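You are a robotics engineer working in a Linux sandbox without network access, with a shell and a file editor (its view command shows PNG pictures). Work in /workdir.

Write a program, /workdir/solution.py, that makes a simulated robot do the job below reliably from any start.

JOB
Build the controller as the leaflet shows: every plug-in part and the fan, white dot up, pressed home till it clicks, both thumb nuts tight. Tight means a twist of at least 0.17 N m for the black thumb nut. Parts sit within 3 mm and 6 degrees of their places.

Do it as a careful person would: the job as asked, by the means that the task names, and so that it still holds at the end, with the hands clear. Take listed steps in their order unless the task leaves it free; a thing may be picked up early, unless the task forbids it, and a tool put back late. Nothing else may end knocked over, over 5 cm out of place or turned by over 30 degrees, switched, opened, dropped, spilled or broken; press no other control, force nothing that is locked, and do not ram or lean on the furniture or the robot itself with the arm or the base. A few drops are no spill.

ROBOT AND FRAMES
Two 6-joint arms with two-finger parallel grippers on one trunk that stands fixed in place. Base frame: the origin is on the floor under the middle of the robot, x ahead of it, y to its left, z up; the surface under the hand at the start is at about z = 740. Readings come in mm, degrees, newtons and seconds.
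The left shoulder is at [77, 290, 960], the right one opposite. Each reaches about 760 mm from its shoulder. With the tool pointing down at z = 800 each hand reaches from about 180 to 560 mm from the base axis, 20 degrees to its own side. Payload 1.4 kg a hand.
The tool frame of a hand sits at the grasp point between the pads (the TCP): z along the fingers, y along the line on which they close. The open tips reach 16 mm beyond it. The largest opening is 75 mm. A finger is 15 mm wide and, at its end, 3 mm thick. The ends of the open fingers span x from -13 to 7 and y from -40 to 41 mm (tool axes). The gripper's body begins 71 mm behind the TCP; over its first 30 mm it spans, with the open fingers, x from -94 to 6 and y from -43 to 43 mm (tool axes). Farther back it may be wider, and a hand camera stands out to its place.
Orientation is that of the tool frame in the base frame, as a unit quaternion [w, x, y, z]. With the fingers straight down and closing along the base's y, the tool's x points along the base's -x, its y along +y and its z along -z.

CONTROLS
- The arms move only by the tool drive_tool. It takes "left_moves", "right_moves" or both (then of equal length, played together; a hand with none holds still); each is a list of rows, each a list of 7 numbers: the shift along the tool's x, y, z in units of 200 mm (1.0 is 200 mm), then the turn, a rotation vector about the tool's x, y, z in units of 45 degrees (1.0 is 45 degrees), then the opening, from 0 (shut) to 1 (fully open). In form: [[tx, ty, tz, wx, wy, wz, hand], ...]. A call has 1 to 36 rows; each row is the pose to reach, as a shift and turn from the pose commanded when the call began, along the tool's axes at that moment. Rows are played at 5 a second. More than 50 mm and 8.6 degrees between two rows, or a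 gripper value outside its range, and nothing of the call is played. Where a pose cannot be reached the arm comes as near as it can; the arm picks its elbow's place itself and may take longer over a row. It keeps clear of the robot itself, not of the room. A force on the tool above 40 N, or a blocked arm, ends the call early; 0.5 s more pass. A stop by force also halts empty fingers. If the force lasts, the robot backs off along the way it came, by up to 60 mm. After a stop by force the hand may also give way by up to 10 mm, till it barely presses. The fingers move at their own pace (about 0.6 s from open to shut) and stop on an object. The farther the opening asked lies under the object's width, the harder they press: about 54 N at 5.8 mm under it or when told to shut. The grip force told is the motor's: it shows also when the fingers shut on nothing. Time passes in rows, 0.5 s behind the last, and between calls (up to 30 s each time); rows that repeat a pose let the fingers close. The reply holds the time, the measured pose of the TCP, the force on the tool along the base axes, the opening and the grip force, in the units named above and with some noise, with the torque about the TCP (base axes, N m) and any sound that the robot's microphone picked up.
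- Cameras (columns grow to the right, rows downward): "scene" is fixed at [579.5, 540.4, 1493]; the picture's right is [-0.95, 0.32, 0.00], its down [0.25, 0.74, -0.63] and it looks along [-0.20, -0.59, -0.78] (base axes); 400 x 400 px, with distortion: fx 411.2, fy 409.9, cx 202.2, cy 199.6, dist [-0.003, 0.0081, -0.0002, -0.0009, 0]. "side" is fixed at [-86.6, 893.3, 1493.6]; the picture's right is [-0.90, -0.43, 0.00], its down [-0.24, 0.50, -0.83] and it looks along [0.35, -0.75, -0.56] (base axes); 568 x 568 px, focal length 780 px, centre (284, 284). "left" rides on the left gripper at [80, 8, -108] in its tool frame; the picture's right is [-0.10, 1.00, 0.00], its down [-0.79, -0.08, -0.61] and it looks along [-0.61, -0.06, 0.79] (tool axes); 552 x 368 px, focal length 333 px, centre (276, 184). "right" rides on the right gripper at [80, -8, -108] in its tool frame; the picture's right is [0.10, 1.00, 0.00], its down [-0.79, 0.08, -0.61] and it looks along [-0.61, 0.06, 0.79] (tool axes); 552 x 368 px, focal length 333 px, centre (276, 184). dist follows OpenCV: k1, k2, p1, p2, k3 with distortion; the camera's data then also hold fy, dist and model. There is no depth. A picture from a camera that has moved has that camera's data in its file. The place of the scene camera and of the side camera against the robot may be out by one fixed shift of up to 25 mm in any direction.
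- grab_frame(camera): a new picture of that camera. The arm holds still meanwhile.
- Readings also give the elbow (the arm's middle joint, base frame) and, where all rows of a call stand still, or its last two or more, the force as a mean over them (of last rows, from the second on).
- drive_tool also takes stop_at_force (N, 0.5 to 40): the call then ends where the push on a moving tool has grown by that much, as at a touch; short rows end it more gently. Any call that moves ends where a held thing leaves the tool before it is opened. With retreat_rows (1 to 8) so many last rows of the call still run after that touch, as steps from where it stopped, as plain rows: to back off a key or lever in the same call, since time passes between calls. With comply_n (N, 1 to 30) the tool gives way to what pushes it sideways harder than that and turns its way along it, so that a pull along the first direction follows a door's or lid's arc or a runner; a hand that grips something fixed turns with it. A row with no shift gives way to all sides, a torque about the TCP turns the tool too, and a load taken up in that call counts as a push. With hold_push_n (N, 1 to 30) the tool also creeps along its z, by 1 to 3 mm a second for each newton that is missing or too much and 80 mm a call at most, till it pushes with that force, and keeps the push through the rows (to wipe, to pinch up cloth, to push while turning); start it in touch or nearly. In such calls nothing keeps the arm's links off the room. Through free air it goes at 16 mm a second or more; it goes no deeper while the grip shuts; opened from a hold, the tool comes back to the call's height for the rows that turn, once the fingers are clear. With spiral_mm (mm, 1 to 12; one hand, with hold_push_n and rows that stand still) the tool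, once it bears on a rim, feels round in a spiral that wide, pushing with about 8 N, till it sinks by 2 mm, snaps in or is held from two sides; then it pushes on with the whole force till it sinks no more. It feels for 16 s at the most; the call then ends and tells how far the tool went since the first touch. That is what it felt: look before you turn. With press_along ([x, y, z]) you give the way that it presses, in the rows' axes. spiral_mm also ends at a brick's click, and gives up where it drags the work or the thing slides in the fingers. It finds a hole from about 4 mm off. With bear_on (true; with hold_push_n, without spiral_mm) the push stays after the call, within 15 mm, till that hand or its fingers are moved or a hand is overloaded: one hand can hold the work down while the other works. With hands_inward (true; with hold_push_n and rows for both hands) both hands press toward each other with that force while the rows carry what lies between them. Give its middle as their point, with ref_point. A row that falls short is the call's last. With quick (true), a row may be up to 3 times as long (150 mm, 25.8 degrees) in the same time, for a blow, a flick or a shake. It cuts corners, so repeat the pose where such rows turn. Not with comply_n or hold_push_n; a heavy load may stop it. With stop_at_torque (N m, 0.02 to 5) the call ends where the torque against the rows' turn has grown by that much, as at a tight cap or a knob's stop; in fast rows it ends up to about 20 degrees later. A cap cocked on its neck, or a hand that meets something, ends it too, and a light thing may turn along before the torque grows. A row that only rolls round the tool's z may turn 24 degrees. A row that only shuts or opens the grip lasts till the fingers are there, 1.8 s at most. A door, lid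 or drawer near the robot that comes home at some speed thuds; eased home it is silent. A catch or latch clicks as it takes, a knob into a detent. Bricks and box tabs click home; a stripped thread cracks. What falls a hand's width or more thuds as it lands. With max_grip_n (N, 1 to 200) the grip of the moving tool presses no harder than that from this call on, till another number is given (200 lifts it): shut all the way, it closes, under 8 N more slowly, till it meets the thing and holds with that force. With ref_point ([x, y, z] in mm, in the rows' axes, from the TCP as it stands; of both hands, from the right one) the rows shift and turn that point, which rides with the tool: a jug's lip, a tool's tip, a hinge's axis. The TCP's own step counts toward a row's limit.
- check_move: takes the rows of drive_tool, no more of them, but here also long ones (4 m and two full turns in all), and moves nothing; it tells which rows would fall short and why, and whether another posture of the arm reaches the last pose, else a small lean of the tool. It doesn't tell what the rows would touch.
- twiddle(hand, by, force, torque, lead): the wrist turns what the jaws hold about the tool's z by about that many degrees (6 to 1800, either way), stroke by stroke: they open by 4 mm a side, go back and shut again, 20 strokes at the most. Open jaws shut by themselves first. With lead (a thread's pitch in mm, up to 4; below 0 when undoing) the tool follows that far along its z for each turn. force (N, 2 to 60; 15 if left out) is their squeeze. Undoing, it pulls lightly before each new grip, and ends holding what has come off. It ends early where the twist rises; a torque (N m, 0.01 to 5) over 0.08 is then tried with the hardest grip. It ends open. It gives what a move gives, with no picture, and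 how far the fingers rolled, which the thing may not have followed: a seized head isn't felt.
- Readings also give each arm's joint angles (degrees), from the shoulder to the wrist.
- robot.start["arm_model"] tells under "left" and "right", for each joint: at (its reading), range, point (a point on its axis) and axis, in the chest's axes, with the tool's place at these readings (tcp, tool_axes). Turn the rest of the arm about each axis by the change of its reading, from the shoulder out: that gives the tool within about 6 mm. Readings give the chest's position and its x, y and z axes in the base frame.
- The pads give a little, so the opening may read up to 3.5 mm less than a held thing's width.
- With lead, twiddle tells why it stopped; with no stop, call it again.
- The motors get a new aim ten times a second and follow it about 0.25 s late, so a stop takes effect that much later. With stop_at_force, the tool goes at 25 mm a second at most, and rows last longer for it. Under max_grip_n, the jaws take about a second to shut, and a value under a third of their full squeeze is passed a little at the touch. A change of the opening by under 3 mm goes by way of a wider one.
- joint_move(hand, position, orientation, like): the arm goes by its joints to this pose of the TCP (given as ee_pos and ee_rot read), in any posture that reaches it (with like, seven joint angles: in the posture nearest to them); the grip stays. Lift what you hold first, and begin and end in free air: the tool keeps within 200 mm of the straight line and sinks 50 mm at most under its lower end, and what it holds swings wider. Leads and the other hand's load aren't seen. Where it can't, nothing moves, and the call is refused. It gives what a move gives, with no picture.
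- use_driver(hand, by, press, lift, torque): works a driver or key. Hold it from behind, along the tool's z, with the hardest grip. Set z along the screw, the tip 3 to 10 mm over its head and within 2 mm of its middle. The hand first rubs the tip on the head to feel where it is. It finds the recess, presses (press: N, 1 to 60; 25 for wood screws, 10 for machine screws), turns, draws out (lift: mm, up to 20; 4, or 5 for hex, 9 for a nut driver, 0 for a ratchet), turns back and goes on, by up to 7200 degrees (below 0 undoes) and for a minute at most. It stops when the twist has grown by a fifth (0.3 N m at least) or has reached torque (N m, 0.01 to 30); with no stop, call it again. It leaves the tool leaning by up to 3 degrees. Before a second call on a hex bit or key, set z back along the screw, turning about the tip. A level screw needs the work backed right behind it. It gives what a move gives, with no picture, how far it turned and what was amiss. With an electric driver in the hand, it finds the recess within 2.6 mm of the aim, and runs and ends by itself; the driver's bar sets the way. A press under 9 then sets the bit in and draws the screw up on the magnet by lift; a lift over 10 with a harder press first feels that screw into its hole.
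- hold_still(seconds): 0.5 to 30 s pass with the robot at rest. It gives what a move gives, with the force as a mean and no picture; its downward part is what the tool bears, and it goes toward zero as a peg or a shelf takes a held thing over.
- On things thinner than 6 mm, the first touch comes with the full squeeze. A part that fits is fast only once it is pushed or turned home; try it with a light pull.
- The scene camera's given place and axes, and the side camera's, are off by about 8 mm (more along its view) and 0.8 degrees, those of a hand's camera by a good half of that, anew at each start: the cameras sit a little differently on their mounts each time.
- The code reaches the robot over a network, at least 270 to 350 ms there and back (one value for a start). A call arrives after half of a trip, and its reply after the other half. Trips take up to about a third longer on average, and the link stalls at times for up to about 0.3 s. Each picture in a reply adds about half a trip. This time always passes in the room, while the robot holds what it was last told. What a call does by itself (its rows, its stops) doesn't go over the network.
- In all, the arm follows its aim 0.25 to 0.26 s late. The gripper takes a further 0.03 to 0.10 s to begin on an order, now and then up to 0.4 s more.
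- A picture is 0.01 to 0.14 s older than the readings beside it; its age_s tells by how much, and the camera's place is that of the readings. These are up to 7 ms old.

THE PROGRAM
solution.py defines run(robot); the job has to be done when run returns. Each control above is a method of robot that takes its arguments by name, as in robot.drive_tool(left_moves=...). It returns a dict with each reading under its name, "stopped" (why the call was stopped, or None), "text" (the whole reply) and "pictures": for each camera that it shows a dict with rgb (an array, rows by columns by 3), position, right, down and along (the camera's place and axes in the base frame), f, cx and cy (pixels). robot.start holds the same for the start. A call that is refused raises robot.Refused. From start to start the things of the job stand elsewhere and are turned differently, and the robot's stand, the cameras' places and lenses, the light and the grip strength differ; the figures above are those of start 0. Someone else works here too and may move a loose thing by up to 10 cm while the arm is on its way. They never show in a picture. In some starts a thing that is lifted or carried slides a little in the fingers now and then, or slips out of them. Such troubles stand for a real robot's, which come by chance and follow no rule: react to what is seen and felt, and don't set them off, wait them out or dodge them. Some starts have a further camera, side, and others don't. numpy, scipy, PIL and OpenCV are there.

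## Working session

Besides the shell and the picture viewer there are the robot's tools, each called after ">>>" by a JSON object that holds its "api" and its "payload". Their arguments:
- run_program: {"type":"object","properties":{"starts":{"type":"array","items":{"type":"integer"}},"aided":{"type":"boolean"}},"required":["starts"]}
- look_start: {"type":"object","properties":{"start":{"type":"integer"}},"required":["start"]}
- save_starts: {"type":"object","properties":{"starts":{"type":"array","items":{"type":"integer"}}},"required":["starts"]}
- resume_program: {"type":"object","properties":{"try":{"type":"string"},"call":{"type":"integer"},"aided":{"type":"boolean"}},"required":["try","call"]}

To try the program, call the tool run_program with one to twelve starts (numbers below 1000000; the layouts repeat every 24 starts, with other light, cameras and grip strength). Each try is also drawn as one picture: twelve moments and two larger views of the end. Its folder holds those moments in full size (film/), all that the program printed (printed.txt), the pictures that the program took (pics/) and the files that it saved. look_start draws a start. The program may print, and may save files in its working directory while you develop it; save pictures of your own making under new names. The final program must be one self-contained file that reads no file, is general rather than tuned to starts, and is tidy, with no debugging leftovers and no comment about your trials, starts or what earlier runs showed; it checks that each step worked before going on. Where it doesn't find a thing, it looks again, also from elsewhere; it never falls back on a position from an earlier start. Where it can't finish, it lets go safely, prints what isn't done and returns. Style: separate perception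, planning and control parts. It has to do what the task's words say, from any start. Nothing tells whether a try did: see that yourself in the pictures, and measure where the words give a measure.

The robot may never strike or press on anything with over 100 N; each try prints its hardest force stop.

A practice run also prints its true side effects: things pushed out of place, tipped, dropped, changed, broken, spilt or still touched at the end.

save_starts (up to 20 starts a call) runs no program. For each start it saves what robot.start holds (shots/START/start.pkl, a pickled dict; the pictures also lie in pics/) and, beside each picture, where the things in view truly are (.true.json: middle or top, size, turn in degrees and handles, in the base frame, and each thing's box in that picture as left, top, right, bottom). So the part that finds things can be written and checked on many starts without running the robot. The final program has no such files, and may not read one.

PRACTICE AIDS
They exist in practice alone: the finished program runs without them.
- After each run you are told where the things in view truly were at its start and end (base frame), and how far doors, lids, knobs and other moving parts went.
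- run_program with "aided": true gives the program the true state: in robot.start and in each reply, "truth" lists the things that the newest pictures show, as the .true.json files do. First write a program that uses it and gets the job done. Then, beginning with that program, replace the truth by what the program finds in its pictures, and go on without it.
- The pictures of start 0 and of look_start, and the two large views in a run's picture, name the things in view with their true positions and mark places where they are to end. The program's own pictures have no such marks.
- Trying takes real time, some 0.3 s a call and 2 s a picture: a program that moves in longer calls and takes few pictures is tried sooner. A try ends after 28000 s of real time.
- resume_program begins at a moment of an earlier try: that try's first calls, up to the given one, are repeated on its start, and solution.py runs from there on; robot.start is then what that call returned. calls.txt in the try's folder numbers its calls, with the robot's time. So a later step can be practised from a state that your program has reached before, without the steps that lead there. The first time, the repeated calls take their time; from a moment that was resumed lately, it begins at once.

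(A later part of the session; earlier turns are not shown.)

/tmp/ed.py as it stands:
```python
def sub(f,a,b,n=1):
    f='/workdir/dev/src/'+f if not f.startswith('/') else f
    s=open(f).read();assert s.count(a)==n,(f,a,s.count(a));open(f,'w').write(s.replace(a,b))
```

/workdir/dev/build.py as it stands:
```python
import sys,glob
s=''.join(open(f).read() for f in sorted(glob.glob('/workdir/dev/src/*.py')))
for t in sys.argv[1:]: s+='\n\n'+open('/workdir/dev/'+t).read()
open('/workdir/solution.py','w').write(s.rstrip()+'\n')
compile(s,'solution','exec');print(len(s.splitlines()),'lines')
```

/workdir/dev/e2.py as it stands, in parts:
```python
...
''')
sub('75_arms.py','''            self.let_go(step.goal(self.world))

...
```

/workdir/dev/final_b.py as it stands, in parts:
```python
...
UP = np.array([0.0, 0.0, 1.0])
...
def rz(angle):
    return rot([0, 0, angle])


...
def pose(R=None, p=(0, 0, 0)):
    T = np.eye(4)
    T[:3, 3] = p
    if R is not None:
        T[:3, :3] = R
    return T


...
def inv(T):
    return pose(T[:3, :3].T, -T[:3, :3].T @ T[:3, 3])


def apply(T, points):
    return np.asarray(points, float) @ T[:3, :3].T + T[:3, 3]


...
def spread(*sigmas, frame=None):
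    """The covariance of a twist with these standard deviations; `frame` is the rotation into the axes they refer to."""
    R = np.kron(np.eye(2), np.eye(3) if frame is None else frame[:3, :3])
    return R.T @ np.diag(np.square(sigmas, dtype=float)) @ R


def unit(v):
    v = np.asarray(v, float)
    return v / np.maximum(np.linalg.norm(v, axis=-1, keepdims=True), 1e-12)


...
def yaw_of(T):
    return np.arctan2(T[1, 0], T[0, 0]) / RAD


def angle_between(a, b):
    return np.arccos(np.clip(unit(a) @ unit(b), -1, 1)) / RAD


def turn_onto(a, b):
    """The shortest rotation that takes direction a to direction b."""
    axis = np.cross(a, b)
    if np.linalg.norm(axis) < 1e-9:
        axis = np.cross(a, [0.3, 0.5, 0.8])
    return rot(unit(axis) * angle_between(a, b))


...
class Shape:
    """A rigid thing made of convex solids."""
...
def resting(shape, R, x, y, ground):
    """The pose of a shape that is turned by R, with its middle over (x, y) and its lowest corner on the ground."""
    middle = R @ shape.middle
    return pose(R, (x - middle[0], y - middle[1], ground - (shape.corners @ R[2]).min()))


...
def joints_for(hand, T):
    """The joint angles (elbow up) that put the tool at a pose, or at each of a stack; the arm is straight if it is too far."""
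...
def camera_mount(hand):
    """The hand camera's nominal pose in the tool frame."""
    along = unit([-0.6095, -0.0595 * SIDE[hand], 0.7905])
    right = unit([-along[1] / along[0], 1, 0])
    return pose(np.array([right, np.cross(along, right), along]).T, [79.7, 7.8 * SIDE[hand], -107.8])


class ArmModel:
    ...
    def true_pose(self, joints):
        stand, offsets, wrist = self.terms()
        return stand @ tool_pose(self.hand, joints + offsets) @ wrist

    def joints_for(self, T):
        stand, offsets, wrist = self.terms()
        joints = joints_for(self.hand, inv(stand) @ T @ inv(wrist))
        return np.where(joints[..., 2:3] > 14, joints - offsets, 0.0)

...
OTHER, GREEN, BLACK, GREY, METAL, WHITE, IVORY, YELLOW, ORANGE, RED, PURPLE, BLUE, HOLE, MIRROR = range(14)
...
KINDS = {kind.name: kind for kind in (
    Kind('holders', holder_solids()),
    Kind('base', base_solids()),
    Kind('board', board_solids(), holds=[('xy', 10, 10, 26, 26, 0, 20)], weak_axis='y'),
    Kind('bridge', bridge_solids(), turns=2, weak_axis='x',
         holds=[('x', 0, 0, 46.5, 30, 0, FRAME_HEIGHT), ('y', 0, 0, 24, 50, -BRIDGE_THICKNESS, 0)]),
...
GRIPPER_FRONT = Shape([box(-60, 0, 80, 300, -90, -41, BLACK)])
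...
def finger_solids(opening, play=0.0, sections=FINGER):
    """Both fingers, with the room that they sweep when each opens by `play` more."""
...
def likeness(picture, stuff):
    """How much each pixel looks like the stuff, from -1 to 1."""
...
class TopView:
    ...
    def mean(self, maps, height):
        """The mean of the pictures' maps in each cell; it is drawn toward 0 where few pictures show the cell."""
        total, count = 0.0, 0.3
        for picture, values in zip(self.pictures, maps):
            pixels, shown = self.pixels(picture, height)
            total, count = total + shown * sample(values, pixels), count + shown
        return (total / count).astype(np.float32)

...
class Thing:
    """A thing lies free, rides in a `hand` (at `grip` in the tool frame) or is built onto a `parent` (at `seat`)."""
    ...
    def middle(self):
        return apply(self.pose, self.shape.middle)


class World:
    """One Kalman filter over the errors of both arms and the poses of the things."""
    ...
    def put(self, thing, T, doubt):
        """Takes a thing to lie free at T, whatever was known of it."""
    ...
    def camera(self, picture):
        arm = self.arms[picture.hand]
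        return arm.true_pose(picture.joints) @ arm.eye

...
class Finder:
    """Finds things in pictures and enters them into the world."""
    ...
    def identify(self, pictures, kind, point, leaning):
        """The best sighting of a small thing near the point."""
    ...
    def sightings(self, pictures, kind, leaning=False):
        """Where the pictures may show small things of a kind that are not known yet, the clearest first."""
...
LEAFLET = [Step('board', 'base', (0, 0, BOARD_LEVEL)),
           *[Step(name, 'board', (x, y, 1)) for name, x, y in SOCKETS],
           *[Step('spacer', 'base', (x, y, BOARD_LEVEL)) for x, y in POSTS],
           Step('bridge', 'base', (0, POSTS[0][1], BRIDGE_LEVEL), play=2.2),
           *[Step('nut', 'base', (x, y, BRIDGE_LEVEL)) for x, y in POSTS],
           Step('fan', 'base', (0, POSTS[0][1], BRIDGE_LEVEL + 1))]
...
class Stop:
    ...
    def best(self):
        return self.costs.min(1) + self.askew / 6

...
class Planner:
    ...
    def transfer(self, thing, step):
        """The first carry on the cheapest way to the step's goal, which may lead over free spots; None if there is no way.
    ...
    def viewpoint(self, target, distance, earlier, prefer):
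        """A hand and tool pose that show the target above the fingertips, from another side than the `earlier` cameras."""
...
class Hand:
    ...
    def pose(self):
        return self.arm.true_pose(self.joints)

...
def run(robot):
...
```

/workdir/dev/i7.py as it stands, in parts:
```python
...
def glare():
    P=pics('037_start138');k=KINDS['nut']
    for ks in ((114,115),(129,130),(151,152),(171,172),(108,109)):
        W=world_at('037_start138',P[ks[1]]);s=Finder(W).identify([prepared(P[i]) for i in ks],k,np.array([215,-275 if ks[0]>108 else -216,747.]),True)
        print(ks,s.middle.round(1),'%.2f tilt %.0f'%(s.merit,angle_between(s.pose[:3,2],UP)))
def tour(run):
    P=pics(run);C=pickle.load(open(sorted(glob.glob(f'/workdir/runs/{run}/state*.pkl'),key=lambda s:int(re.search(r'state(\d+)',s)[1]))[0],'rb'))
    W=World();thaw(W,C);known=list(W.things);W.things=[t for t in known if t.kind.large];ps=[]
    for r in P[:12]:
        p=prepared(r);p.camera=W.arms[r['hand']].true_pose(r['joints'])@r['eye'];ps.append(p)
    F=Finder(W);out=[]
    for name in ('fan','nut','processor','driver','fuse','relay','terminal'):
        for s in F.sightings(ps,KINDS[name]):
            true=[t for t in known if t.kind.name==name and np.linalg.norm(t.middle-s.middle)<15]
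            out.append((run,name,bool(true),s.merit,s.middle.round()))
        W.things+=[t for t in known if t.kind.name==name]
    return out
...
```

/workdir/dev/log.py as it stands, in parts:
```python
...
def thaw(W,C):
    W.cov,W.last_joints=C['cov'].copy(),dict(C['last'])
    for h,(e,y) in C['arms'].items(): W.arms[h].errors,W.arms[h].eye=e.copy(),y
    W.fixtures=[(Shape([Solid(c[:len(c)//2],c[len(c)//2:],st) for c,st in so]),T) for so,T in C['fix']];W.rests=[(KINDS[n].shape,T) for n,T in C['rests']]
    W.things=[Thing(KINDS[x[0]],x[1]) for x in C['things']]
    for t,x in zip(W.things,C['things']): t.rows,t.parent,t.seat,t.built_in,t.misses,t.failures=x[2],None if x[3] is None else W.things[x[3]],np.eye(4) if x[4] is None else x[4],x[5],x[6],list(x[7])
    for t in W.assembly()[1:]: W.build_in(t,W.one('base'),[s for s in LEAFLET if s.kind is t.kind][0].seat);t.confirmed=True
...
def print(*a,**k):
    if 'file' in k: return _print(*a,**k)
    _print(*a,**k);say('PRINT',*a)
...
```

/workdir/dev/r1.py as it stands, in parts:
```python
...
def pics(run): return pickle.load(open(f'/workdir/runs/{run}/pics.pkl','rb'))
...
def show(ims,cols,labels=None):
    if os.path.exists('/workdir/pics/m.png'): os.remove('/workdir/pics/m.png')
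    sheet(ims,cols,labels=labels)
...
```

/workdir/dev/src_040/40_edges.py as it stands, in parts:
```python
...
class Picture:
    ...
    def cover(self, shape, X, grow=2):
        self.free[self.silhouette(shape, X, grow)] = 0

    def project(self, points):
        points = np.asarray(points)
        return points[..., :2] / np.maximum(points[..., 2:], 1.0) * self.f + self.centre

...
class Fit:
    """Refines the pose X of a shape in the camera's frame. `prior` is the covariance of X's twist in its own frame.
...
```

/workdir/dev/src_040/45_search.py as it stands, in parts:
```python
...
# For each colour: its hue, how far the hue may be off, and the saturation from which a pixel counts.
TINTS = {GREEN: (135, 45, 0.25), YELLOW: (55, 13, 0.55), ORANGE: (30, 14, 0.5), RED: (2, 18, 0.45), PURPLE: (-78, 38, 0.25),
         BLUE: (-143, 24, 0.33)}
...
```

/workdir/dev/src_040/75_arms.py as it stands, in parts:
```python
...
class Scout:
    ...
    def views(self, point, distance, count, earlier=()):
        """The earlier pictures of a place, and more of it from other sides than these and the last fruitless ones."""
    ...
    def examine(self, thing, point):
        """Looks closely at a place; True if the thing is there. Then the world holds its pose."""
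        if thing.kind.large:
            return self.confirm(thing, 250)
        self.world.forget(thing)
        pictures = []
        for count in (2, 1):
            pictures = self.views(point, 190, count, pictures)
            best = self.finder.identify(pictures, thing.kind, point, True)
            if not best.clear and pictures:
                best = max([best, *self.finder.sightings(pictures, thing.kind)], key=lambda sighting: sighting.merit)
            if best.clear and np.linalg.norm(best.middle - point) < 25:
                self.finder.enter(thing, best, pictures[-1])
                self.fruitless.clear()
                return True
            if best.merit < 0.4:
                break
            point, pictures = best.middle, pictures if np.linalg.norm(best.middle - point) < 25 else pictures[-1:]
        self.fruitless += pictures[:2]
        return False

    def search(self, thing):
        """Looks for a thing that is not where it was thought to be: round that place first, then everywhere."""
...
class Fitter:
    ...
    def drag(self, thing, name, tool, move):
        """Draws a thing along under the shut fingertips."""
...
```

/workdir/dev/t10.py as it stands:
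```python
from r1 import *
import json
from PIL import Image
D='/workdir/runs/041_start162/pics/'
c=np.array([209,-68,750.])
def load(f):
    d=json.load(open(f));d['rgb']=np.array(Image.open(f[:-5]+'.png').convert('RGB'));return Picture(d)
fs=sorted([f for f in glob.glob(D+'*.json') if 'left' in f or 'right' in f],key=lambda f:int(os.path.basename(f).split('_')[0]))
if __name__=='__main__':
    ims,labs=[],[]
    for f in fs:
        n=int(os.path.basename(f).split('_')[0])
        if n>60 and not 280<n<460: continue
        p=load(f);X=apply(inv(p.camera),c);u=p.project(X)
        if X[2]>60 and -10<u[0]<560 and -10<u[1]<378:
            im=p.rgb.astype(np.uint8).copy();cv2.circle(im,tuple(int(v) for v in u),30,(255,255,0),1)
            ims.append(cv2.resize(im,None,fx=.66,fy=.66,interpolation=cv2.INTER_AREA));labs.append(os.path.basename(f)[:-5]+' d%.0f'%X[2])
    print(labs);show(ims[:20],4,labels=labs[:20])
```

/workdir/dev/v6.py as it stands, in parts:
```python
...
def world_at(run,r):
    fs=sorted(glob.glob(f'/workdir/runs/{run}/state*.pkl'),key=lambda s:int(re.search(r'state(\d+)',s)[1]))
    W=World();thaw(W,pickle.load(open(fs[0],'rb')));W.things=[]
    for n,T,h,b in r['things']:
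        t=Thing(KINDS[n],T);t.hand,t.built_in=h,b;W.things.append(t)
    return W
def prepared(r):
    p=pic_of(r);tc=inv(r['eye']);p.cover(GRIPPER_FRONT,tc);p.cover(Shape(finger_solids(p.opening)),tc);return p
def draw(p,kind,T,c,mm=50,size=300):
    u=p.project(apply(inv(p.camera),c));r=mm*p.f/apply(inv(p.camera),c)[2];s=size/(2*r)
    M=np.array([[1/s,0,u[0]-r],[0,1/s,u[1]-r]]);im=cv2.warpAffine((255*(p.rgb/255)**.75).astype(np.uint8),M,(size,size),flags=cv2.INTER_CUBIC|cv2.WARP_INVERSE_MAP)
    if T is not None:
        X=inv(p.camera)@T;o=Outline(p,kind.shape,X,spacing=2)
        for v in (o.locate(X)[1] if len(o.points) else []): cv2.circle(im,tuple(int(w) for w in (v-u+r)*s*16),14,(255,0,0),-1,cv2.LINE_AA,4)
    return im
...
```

View /workdir/pics/m.png

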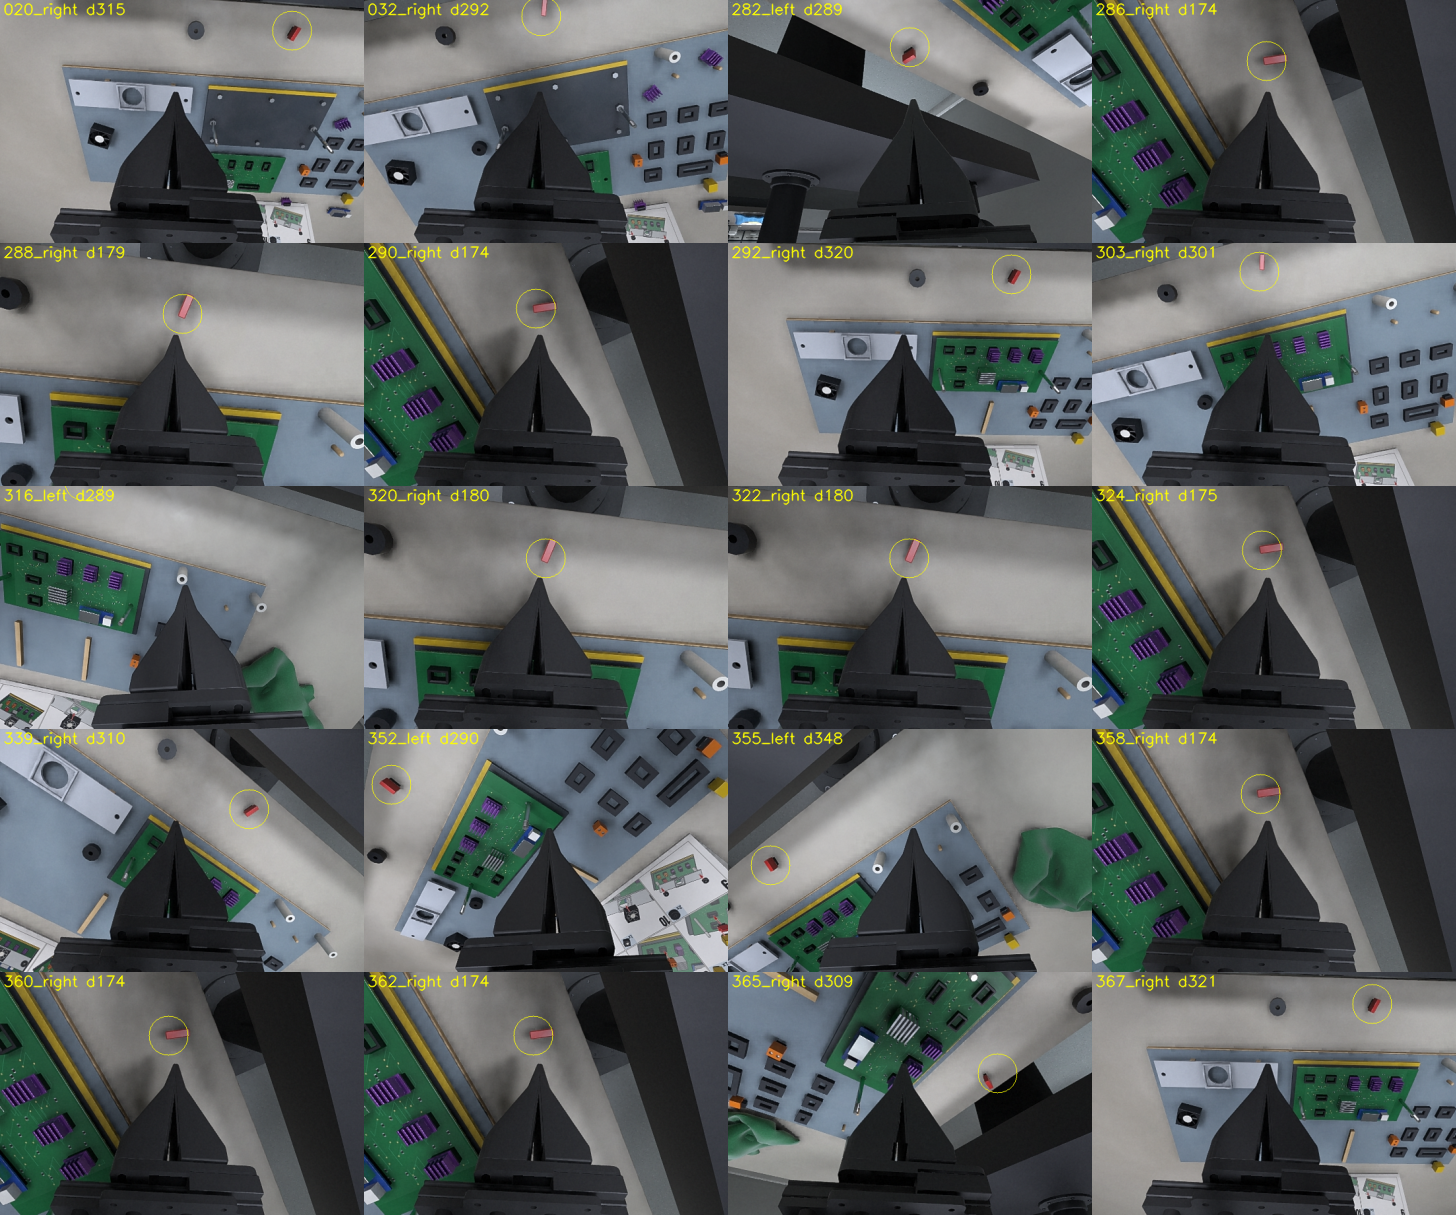

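```bash
cd /workdir/dev; grep -n "CONTRAST" -B3 -A12 src/40_edges.py | sed -n 1,50p; cat > t11.py <<'EOF'
from t10 import *
from v6 import *
P=pics('037_start138');W=world_at('037_start138',P[30]);W.things=[t for t in W.things if t.kind.large];F=Finder(W);k=KINDS['fuse']
true=resting(k.shape,rz(163),209,-68,740)
def prep(n):
    p=load(D+n+'.json');h=n.split('_')[1];tc=inv(camera_mount(h));p.cover(GRIPPER_FRONT,tc);p.cover(Shape(finger_solids(0)),tc)
    like=likeness(p,RED);u=p.project(apply(inv(p.camera),c));m=np.zeros(like.shape,np.uint8);cv2.circle(m,tuple(int(v) for v in u),45,1,-1)
    light=np.log(p.smooth+10);red=(light[...,0]-light[...,1:].mean(2))*m;ys,xs=np.nonzero(red>0.6*red.max());v=np.array([xs.mean(),ys.mean()])
    X=apply(inv(p.camera),c+[0,0,7]);ray=unit(np.r_[(v-p.centre)/p.f,1]);p.camera=p.camera@pose(turn_onto(ray,unit(X)))
    print(n,'rgb',np.median(p.smooth[ys,xs],0),'sat %.2f'%np.median(red[ys,xs]),'like %.2f'%np.median(like[ys,xs]),'table',p.smooth[int(v[1])+20,int(v[0])-20],'off vertical %.0f'%angle_between(c-p.camera[:3,3],-UP))
    return p
if __name__=='__main__':
    ps={n:prep(n) for n in ('286_right','288_right','290_right','292_right','282_left','352_left')}
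    for n,p in ps.items():
        f=Fit(p,k.shape,inv(p.camera)@true,spread(2,2,2,1,1,5));print(n,'fit %.2f'%f.support,f.seen)
    for ns in (('286_right','288_right'),('286_right','288_right','290_right'),('292_right','352_left'),('288_right','352_left')):
        s=F.identify([ps[n] for n in ns],k,c,True);print(ns,s.middle.round(),'%.2f'%s.merit,round(angle_between(s.pose[:3,2],UP)),round(yaw_of(s.pose)))
    show([draw(p,k,T,c,30) for T in (None,true) for p in list(ps.values())[:4]],4)
EOF
timeout 100 python3 t11.py
```

```text
20-    return table
21-
22-
23:CONTRAST = contrast_table()
24-
25-
26-def sample(image, pixels):
27-    pixels = np.asarray(pixels, np.float32)
28-    grid = pixels.reshape(len(pixels), -1, 2)
29-    found = cv2.remap(image, grid[..., 0], grid[..., 1], cv2.INTER_LINEAR, borderMode=cv2.BORDER_REPLICATE)
30-    return found.reshape(pixels.shape[:-1] + image.shape[2:])
31-
32-
33-class Picture:
34-    """One picture of a hand's camera. `free` is 1 where it shows the room and not the hand."""
35-
--
132-        """How well each point's fall of colour across its edge (points along the first axis) suits the stuffs there.
133-
134-        The shaded side of a spacer may be darker than the table."""
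135:        direction = CONTRAST[self.inside, self.outside][:, None]
136-        signed = direction.any(2) & ((self.inside != IVORY) | (self.outside != OTHER))[:, None]
137-        return np.where(signed, (drop * direction).sum(2), np.linalg.norm(drop, axis=2) / np.sqrt(3))
138-
139-    def slide(self, X, prior):
140-        """The pose, within the prior, that shifts the outline as a whole best onto edges."""
141-        _, at, normal = self.locate(X)
142-        middle = self.points.mean(0)
143-        ray = apply(X, middle)
144-        J = np.c_[np.eye(2), -ray[:2] / ray[2]] * (self.picture.f / ray[2]) @ X[:3, :3] @ np.c_[np.eye(3), -skew(middle) * RAD]
145-        doubt = J @ prior @ J.T + np.eye(2) * 0.1
146-        steps = np.arange(-32, 33) * 1.5
147-        shifts = np.stack(np.meshgrid(steps, steps), -1).reshape(-1, 2)Traceback (most recent call last):
  File "/workdir/dev/t11.py", line 13, in <module>
    ps={n:prep(n) for n in ('286_right','288_right','290_right','292_right','282_left','352_left')}
          ~~~~^^^
  File "/workdir/dev/t11.py", line 6, in prep
    p=load(D+n+'.json');h=n.split('_')[1];tc=inv(camera_mount(h));p.cover(GRIPPER_FRONT,tc);p.cover(Shape(finger_solids(0)),tc)
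  File "/workdir/dev/lib.py", line 29, in load
    D=data(s);W=World();P=[]
  File "/workdir/dev/lib.py", line 23, in data
    def data(s): return pickle.load(open(f'/workdir/runs/019_start{s}/data.pkl','rb'))
                                    ~~~~^^^^^^^^^^^^^^^^^^^^^^^^^^^^^^^^^^^^^^^^^^^^^
FileNotFoundError: [Errno 2] No such file or directory: '/workdir/runs/019_start/workdir/runs/041_start162/pics/286_right.json/data.pkl'
```

View /workdir/pics/m.png

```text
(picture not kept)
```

```bash
cd /workdir/dev; sed -i 's/def load(f)/def loadp(f)/; s/p=load(f)/p=loadp(f)/' t10.py; sed -i 's/p=load(D/p=loadp(D/' t11.py; sed -n 5,21p src/40_edges.py; timeout 100 python3 t11.py
```

```text
HUES = {GREEN: (-0.65, 1, -0.35), YELLOW: (0.6, 0.4, -1), ORANGE: (1, -0.3, -0.7), RED: (1, -0.6, -0.4),
        PURPLE: (0.45, -1, 0.55), BLUE: (-0.6, -0.4, 1)}
LIGHTNESS = {BLACK: 0, HOLE: 0, GREY: 1, OTHER: 2, WHITE: 3, IVORY: 3}


def contrast_table():
    """For the stuffs inside and outside of an edge: the colour direction in which the inside exceeds the outside.

    A row of zeros stands for an edge of unknown sign."""
    table = np.zeros((MIRROR + 1, MIRROR + 1, 3))
    for inside, outside in itertools.permutations(range(MIRROR), 2):
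        if inside in HUES or outside in HUES:
            table[inside, outside] = unit(np.subtract(HUES.get(inside, (0, 0, 0)), HUES.get(outside, (0, 0, 0))))
        elif inside in LIGHTNESS and outside in LIGHTNESS:
            table[inside, outside] = np.sign(LIGHTNESS[inside] - LIGHTNESS[outside]) / 3
    return table

286_right rgb [155.37  86.48  92.87] sat 0.50 like 0.35 table [128.25 126.99 124.85] off vertical 4
288_right rgb [203.28 123.51 130.73] sat 0.43 like -0.08 table [157.9  156.13 155.07] off vertical 4
290_right rgb [155.53  82.52  88.27] sat 0.52 like 0.47 table [125.53 123.27 121.52] off vertical 4
292_right rgb [147.53  51.56  52.73] sat 0.84 like 1.00 table [154.38 152.51 151.8 ] off vertical 27
282_left rgb [88.72 34.46 32.48] sat 0.78 like 1.00 table [128.98 138.38 144.27] off vertical 41
352_left rgb [91.3  34.04 32.43] sat 0.82 like 1.00 table [132.69 130.66 128.6 ] off vertical 40
286_right fit 0.72 102.0
288_right fit 0.77 102.0
290_right fit 0.60 102.0
292_right fit 0.74 76.0
282_left fit 0.69 94.0
352_left fit 0.77 112.0
('286_right', '288_right') [206. -66. 748.] 0.60 1 -20
('286_right', '288_right', '290_right') [206. -66. 747.] 0.60 1 -20
('292_right', '352_left') [209. -69. 752.] 1.54 0 164
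('288_right', '352_left') [207. -67. 752.] 1.35 1 160
```

```bash
cd /workdir/dev; cat > e4.py <<'EOF'
from ed import sub
sub('75_arms.py','''        """Looks closely at a place; True if the thing is there. Then the world holds its pose."""
''','''        """Looks closely at a place; True if the thing is there. Then the world holds its pose.

        The last look is from farther off, where the hand has more room to get out of the glare."""
''')
sub('75_arms.py','''        for count in (2, 1):
            pictures = self.views(point, 190, count, pictures)
''','''        for count, distance in ((2, 190), (1, 190), (1, 280)):
            pictures = self.views(point, distance, count, pictures)
''')
sub('75_arms.py','''            point, pictures = best.middle, pictures if np.linalg.norm(best.middle - point) < 25 else pictures[-1:]
''','''            point, pictures = best.middle, pictures[-2:] if np.linalg.norm(best.middle - point) < 25 else pictures[-1:]
''')
EOF
python3 e4.py; cat > t12.py <<'EOF'
from t11 import *
fs=sorted(glob.glob('/workdir/runs/037_start138/state*.pkl'),key=lambda s:int(re.search(r'state(\d+)',s)[1]))
W=World();thaw(W,pickle.load(open(fs[5],'rb')));W.things=[t for t in W.things if t.kind.large or t.built_in];pl=Planner(W)
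f=W.put(Thing(k,true),true,spread(1,1,1,1,1,1))
cams=[]
for d in (190,190,190,280,280):
    h,T=pl.viewpoint(c,d,cams,'right');C=T@W.arms[h].eye;cams.append(C);print(d,h,C[:3,3].round(),'off vertical %.0f'%angle_between(c-C[:3,3],-UP))
st=[s for s in LEAFLET if s.kind is k][0];tr=pl.transfer(f,st)
if tr: T=f.pose@tr.approach;print(tr.hand,tr.final,tr.risk,tr.width,T[:3,3].round(),T[:3,2].round(2),W.arms[tr.hand].joints_for(T).round())
else: print('no transfer')
d=pl.drag(f);print(d and (d[0],d[1][:3,3].round(),d[1][:3,2].round(2),d[2].round()))
EOF
timeout 100 python3 t12.py; grep -n "grab_frame" /workdir/runs/041_start162/calls.txt | sed -n 45,62p | tr '\n' ';'
```

```text
190 right [167. -76. 935.] off vertical 13
190 right [167. -76. 935.] off vertical 13
190 right [ 288. -129.  912.] off vertical 32
280 left [272.  96. 968.] off vertical 39
280 right [ 256. -269.  939.] off vertical 48
right True 4.096830619612382 19.0 [211. -60. 770.] [-0.1  -0.33 -0.94] [ 62.  45.  99.  55.  91. -10.]
('left', array([214., -66., 776.]), array([-0.3 , -0.17, -0.94]), array([31., 26.,  0.]))
195:195 333.5 s grab_frame;203:203 345.6 s grab_frame;205:205 348.6 s grab_frame;207:207 352.1 s grab_frame;220:220 367.6 s grab_frame;222:222 369.4 s grab_frame;230:230 381.3 s grab_frame;233:233 390.1 s grab_frame;235:235 391.7 s grab_frame;237:237 395.2 s grab_frame;239:239 399.1 s grab_frame;242:242 409.3 s grab_frame;244:244 413.0 s grab_frame;247:247 424.2 s grab_frame;249:249 427.5 s grab_frame;251:251 431.1 s grab_frame;253:253 434.5 s grab_frame;255:255 437.3 s grab_frame;
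```

```bash
cd /workdir/dev; cat v7.py | head -40; (time timeout 200 python3 v7.py) 2>&1 | tail -30
```

```text
from v6 import *
NAMES={'fan bridge':'bridge','main board':'board','controller base':'base','thumb nut':'nut','black fan':'fan','terminal':'terminal','processor':'processor','driver':'driver','fuse':'fuse','spacer':'spacer','relay':'relay'}
def kind_of(x): return next((v for n,v in NAMES.items() if n in x['name']),None)
def collect():
    rng=np.random.default_rng(0);cases=[]
    for run in sorted(glob.glob('/workdir/runs/02[2469]_start*')):
        name=run.split('/')[-1];P=pics(name);L=open(run+'/log.txt').read().splitlines();seen=set()
        for i,l in enumerate(L):
            m=re.match(r'\s+identify (\w+) \[(.*?)\] -> .* merit (\S+)',l)
            if not m or m[1]=='spacer' or not('look#' in L[i-1] and 'look#' in L[i-2]): continue
            ks=[int(re.search(r'look#(\d+)',L[j])[1]) for j in (i-2,i-1)];pt=np.array(m[2].split(),float)
            tr=[x for k in ks for x in P[k]['truth'] or [] if kind_of(x)==m[1] and np.linalg.norm(np.array(x['centre'])-pt)<32]
            if not tr: continue
            x=min(tr,key=lambda x:np.linalg.norm(np.array(x['centre'])-pt))
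            if x['tilt']>8 or float(m[3])<1.1 or rng.random()<0.06:
                W=world_at(name,P[ks[1]]);cases.append(dict(run=name,ks=ks,kind=m[1],pt=pt,truth=x,recs=[P[k] for k in ks],merit=float(m[3])))
    pickle.dump(cases,open('idcases.pkl','wb'));print(len(cases),sum(c['truth']['tilt']>8 for c in cases))
def one(c):
    W=world_at(c['run'],c['recs'][1]);k=KINDS[c['kind']];t=time.time()
    s=Finder(W).identify([prepared(r) for r in c['recs']],k,c['pt'],True);x=c['truth'];tilt=angle_between(s.pose[:3,2],UP)
    dy=0 if k.round or x['tilt']>50 else abs(wrap(yaw_of(s.pose)-x['yaw'],360/len(k.symmetries)))
    ok=abs(tilt-x['tilt'])<10 and dy<12 and abs(s.middle[2]-x['centre'][2])<4
    return ok,s.merit,f"{c['run'][1:3]}_{c['run'][9:]} {c['ks'][1]} {c['kind']} m{s.merit:.2f} tilt {tilt:.0f}/{x['tilt']:.0f} dy{dy:.0f} dz{s.middle[2]-x['centre'][2]:.0f}",time.time()-t
if __name__=='__main__':
    if 'collect' in sys.argv: collect()
    import multiprocessing as mp
    cases=pickle.load(open('idcases.pkl','rb'))
    with mp.Pool(2) as p: R=p.map(one,cases,4)
    for ok,m,l,t in R:
        if not ok or m<1: print('  ',{(1,0):'weak ',(0,0):'miss ',(0,1):'WRONG'}[int(ok),int(m>=1)],l)
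    print('good',sum(ok and m>=1 for ok,m,_,_ in R),'weak',sum(ok and m<1 for ok,m,_,_ in R),'miss',sum(not ok and m<1 for ok,m,_,_ in R),'wrong',sum(not ok and m>=1 for ok,m,_,_ in R),'time %.2f'%np.mean([r[3] for r in R]))
   weak  22_57 81 relay m0.92 tilt 0/0 dy3 dz1
   WRONG 22_58 69 terminal m1.42 tilt 91/90 dy0 dz5
   weak  22_59 22 processor m0.83 tilt 1/0 dy1 dz-1
   weak  24_68 62 terminal m0.88 tilt 1/0 dy0 dz-1
   WRONG 26_74 13 processor m1.41 tilt 14/20 dy8 dz-5
   WRONG 26_75 55 driver m1.96 tilt 15/0 dy2 dz0
   WRONG 26_75 81 driver m1.90 tilt 13/0 dy0 dz0
   WRONG 26_75 107 driver m1.98 tilt 13/0 dy0 dz0
   WRONG 26_75 133 driver m1.95 tilt 14/0 dy1 dz0
   WRONG 26_75 159 driver m1.93 tilt 14/0 dy1 dz0
   WRONG 26_75 185 driver m1.98 tilt 14/0 dy0 dz0
   WRONG 26_75 211 driver m1.96 tilt 14/0 dy0 dz0
   WRONG 26_75 237 driver m1.97 tilt 14/0 dy1 dz0
   WRONG 26_75 263 driver m1.99 tilt 13/0 dy1 dz0
   WRONG 26_75 289 driver m1.95 tilt 14/0 dy0 dz0
   WRONG 26_75 315 driver m1.95 tilt 14/0 dy0 dz0
   WRONG 26_75 341 driver m1.94 tilt 14/0 dy1 dz0
   weak  26_80 88 driver m0.83 tilt 99/100 dy0 dz0
   weak  26_80 95 driver m0.82 tilt 99/100 dy0 dz0
   WRONG 29_88 17 processor m1.08 tilt 1/0 dy2 dz5
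   weak  29_90 113 nut m0.60 tilt 0/0 dy0 dz0
   miss  29_91 13 processor m0.95 tilt 35/24 dy5 dz2
   miss  29_91 82 processor m0.89 tilt 28/24 dy14 dz-5
   miss  29_91 111 processor m0.94 tilt 23/24 dy15 dz3
   miss  29_91 140 processor m0.99 tilt 22/24 dy12 dz2
good 145 weak 13 miss 4 wrong 15 time 0.74

real	1m6.551s
user	2m6.685s
sys	0m4.008s
```

```bash
cd /workdir/dev; cat > t13.py <<'EOF'
from i7 import *
def fuses(run):
    P=pics(run);C=pickle.load(open(sorted(glob.glob(f'/workdir/runs/{run}/state*.pkl'),key=lambda s:int(re.search(r'state(\d+)',s)[1]))[0],'rb'))
    W=World();thaw(W,C);known=list(W.things);W.things=[t for t in known if t.kind.large];out=[]
    for least in (0.45,0.35):
        TINTS[RED]=(2,18,least);ps=[]
        for r in P[:12]:
            p=prepared(r);p.camera=W.arms[r['hand']].true_pose(r['joints'])@r['eye'];ps.append(p)
        out.append([('T' if [t for t in known if t.kind.name=='fuse' and np.linalg.norm(t.middle-s.middle)<15] else 'f')+'%.2f'%s.merit for s in Finder(W).sightings(ps,KINDS['fuse'])])
    return run[-3:],out
if __name__=='__main__':
    with mp.Pool(2) as p:
        for r in p.map(fuses,[r.split('/')[-1] for r in sorted(glob.glob('/workdir/runs/03[478]_start*'))]): print(*r)
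EOF
timeout 200 python3 t13.py; sed -i 's/RED: (2, 18, 0.45)/RED: (2, 18, 0.35)/' src/45_search.py; timeout 60 python3 t11.py | tail -4
```

```text
108 [['T1.71'], ['T1.69']]
109 [['T1.58'], ['T1.58']]
110 [['T1.42', 'f0.15'], ['T1.42', 'f0.15']]
111 [['T1.78'], ['T1.78', 'f0.60']]
112 [['T1.36'], ['T1.36', 'f0.54']]
113 [['T1.66'], ['T1.66']]
114 [['T1.44'], ['T1.44', 'f0.65', 'f0.60']]
115 [['T1.71'], ['T1.71']]
116 [['T1.69'], ['T1.69']]
117 [['T1.62', 'f0.60'], ['T1.62', 'f0.60']]
118 [['T1.57'], ['T1.57', 'f0.23']]
119 [['T1.72'], ['T1.72']]
132 [['T1.64'], ['T1.66']]
133 [['T1.63'], ['T1.64']]
134 [['T1.38'], ['T1.39']]
135 [['T1.64'], ['T1.64']]
136 [['T1.40'], ['T1.39']]
137 [['T1.56'], ['T1.56']]
138 [['T1.52'], ['T1.52']]
139 [['T1.66'], ['T1.66']]
140 [['T1.39'], ['T1.46']]
141 [['T1.47', 'f0.60'], ['T1.47', 'f0.60']]
142 [['T1.54'], ['T1.54', 'f0.19']]
143 [['T1.53'], ['T1.53']]
144 [['T1.61'], ['T1.61']]
145 [['T1.95'], ['T1.98']]
146 [['T1.58'], ['T1.58']]
147 [['T1.51'], ['T1.51']]
148 [['T1.58'], ['T1.59', 'f0.19']]
149 [['T1.49'], ['T1.49']]
150 [['T1.49'], ['T1.49', 'f0.50']]
151 [['T1.54'], ['T1.54']]
152 [['T1.48'], ['T1.50', 'f0.60', 'f0.60']]
153 [['T1.59'], ['T1.59']]
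154 [['T1.48', 'f0.60'], ['T1.50', 'f0.60', 'f0.60']]
155 [['T1.46'], ['T1.46']]
('286_right', '288_right') [206. -66. 748.] 1.08 1 160
('286_right', '288_right', '290_right') [206. -66. 747.] 1.19 1 160
('292_right', '352_left') [209. -69. 752.] 1.53 0 164
('288_right', '352_left') [207. -67. 752.] 1.35 1 160
```

```bash
cd /workdir/runs/041_start167; cat printed.txt; grep -v "drive_tool$\|grab_frame$" calls.txt | head; awk '{d=$2-p; if(d>14) print $0, d; p=$2}' calls.txt | head -20
```

```text
Trying again: a hand was stopped on its way.
The controller is built.
219 403.8 s drive_tool 15.4
248 467.9 s drive_tool 17.8
260 498.5 s drive_tool 18.5
280 537.4 s drive_tool 18
863 1732.5 s drive_tool 17.8
```

View /workdir/runs/041_start167/film.png

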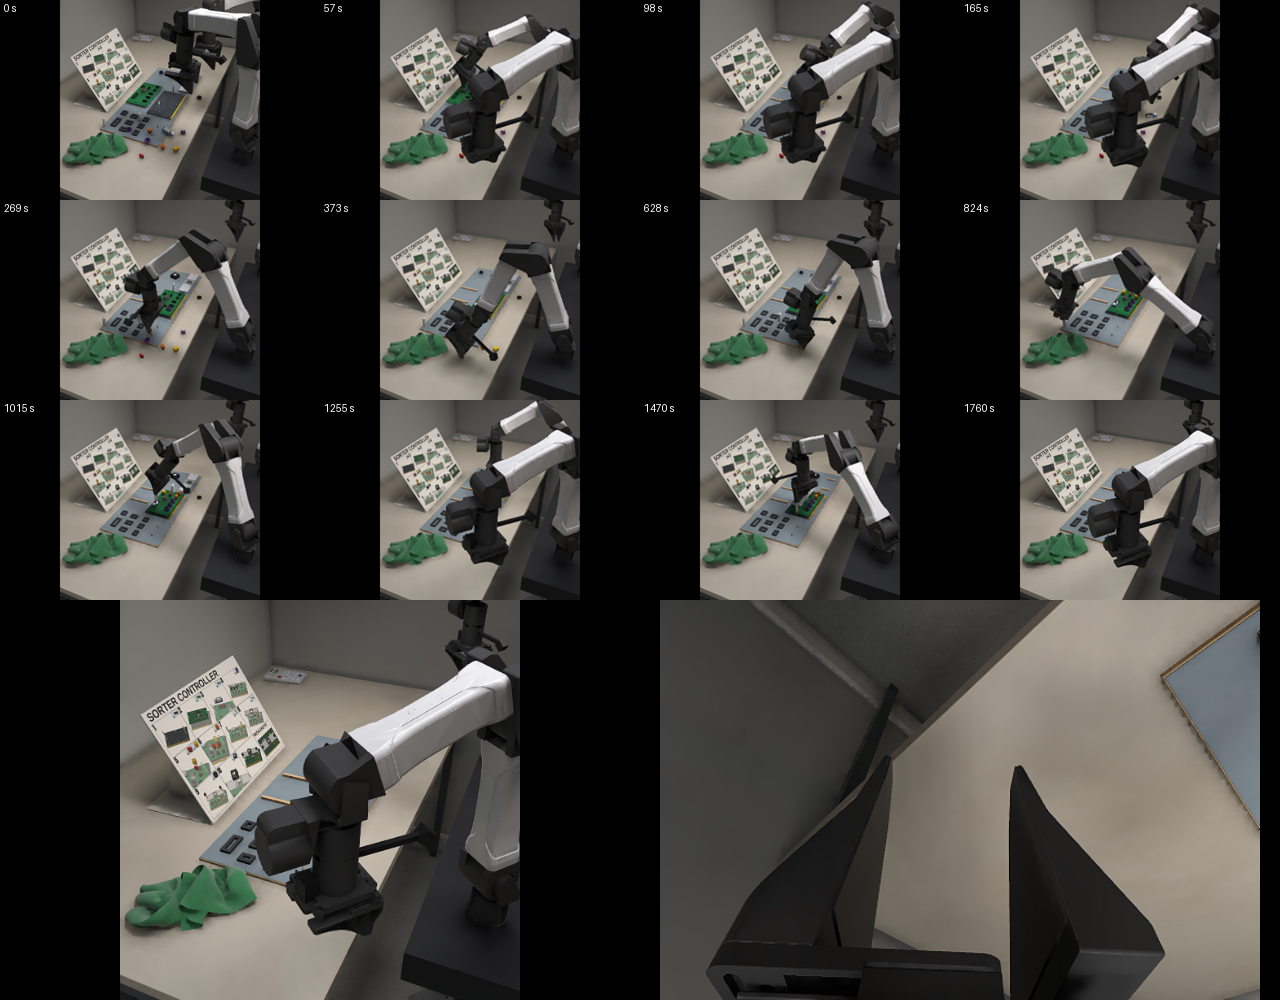

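```bash
cd /workdir/dev; cp -r src src_042; python3 build.py; awk 'length>150' ../solution.py | wc -l; diff final_b.py ../solution.py
```

```text
2469 lines
0
725c725
< TINTS = {GREEN: (135, 45, 0.25), YELLOW: (55, 13, 0.55), ORANGE: (30, 14, 0.5), RED: (2, 18, 0.45), PURPLE: (-78, 38, 0.25),
---
> TINTS = {GREEN: (135, 45, 0.25), YELLOW: (55, 13, 0.55), ORANGE: (30, 14, 0.5), RED: (2, 18, 0.35), PURPLE: (-78, 38, 0.25),
2021c2021,2023
<         """Looks closely at a place; True if the thing is there. Then the world holds its pose."""
---
>         """Looks closely at a place; True if the thing is there. Then the world holds its pose.
> 
>         The last look is from farther off, where the hand has more room to get out of the glare."""
2026,2027c2028,2029
<         for count in (2, 1):
<             pictures = self.views(point, 190, count, pictures)
---
>         for count, distance in ((2, 190), (1, 190), (1, 280)):
>             pictures = self.views(point, distance, count, pictures)
2037c2039
<             point, pictures = best.middle, pictures if np.linalg.norm(best.middle - point) < 25 else pictures[-1:]
---
>             point, pictures = best.middle, pictures[-2:] if np.linalg.norm(best.middle - point) < 25 else pictures[-1:]
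```

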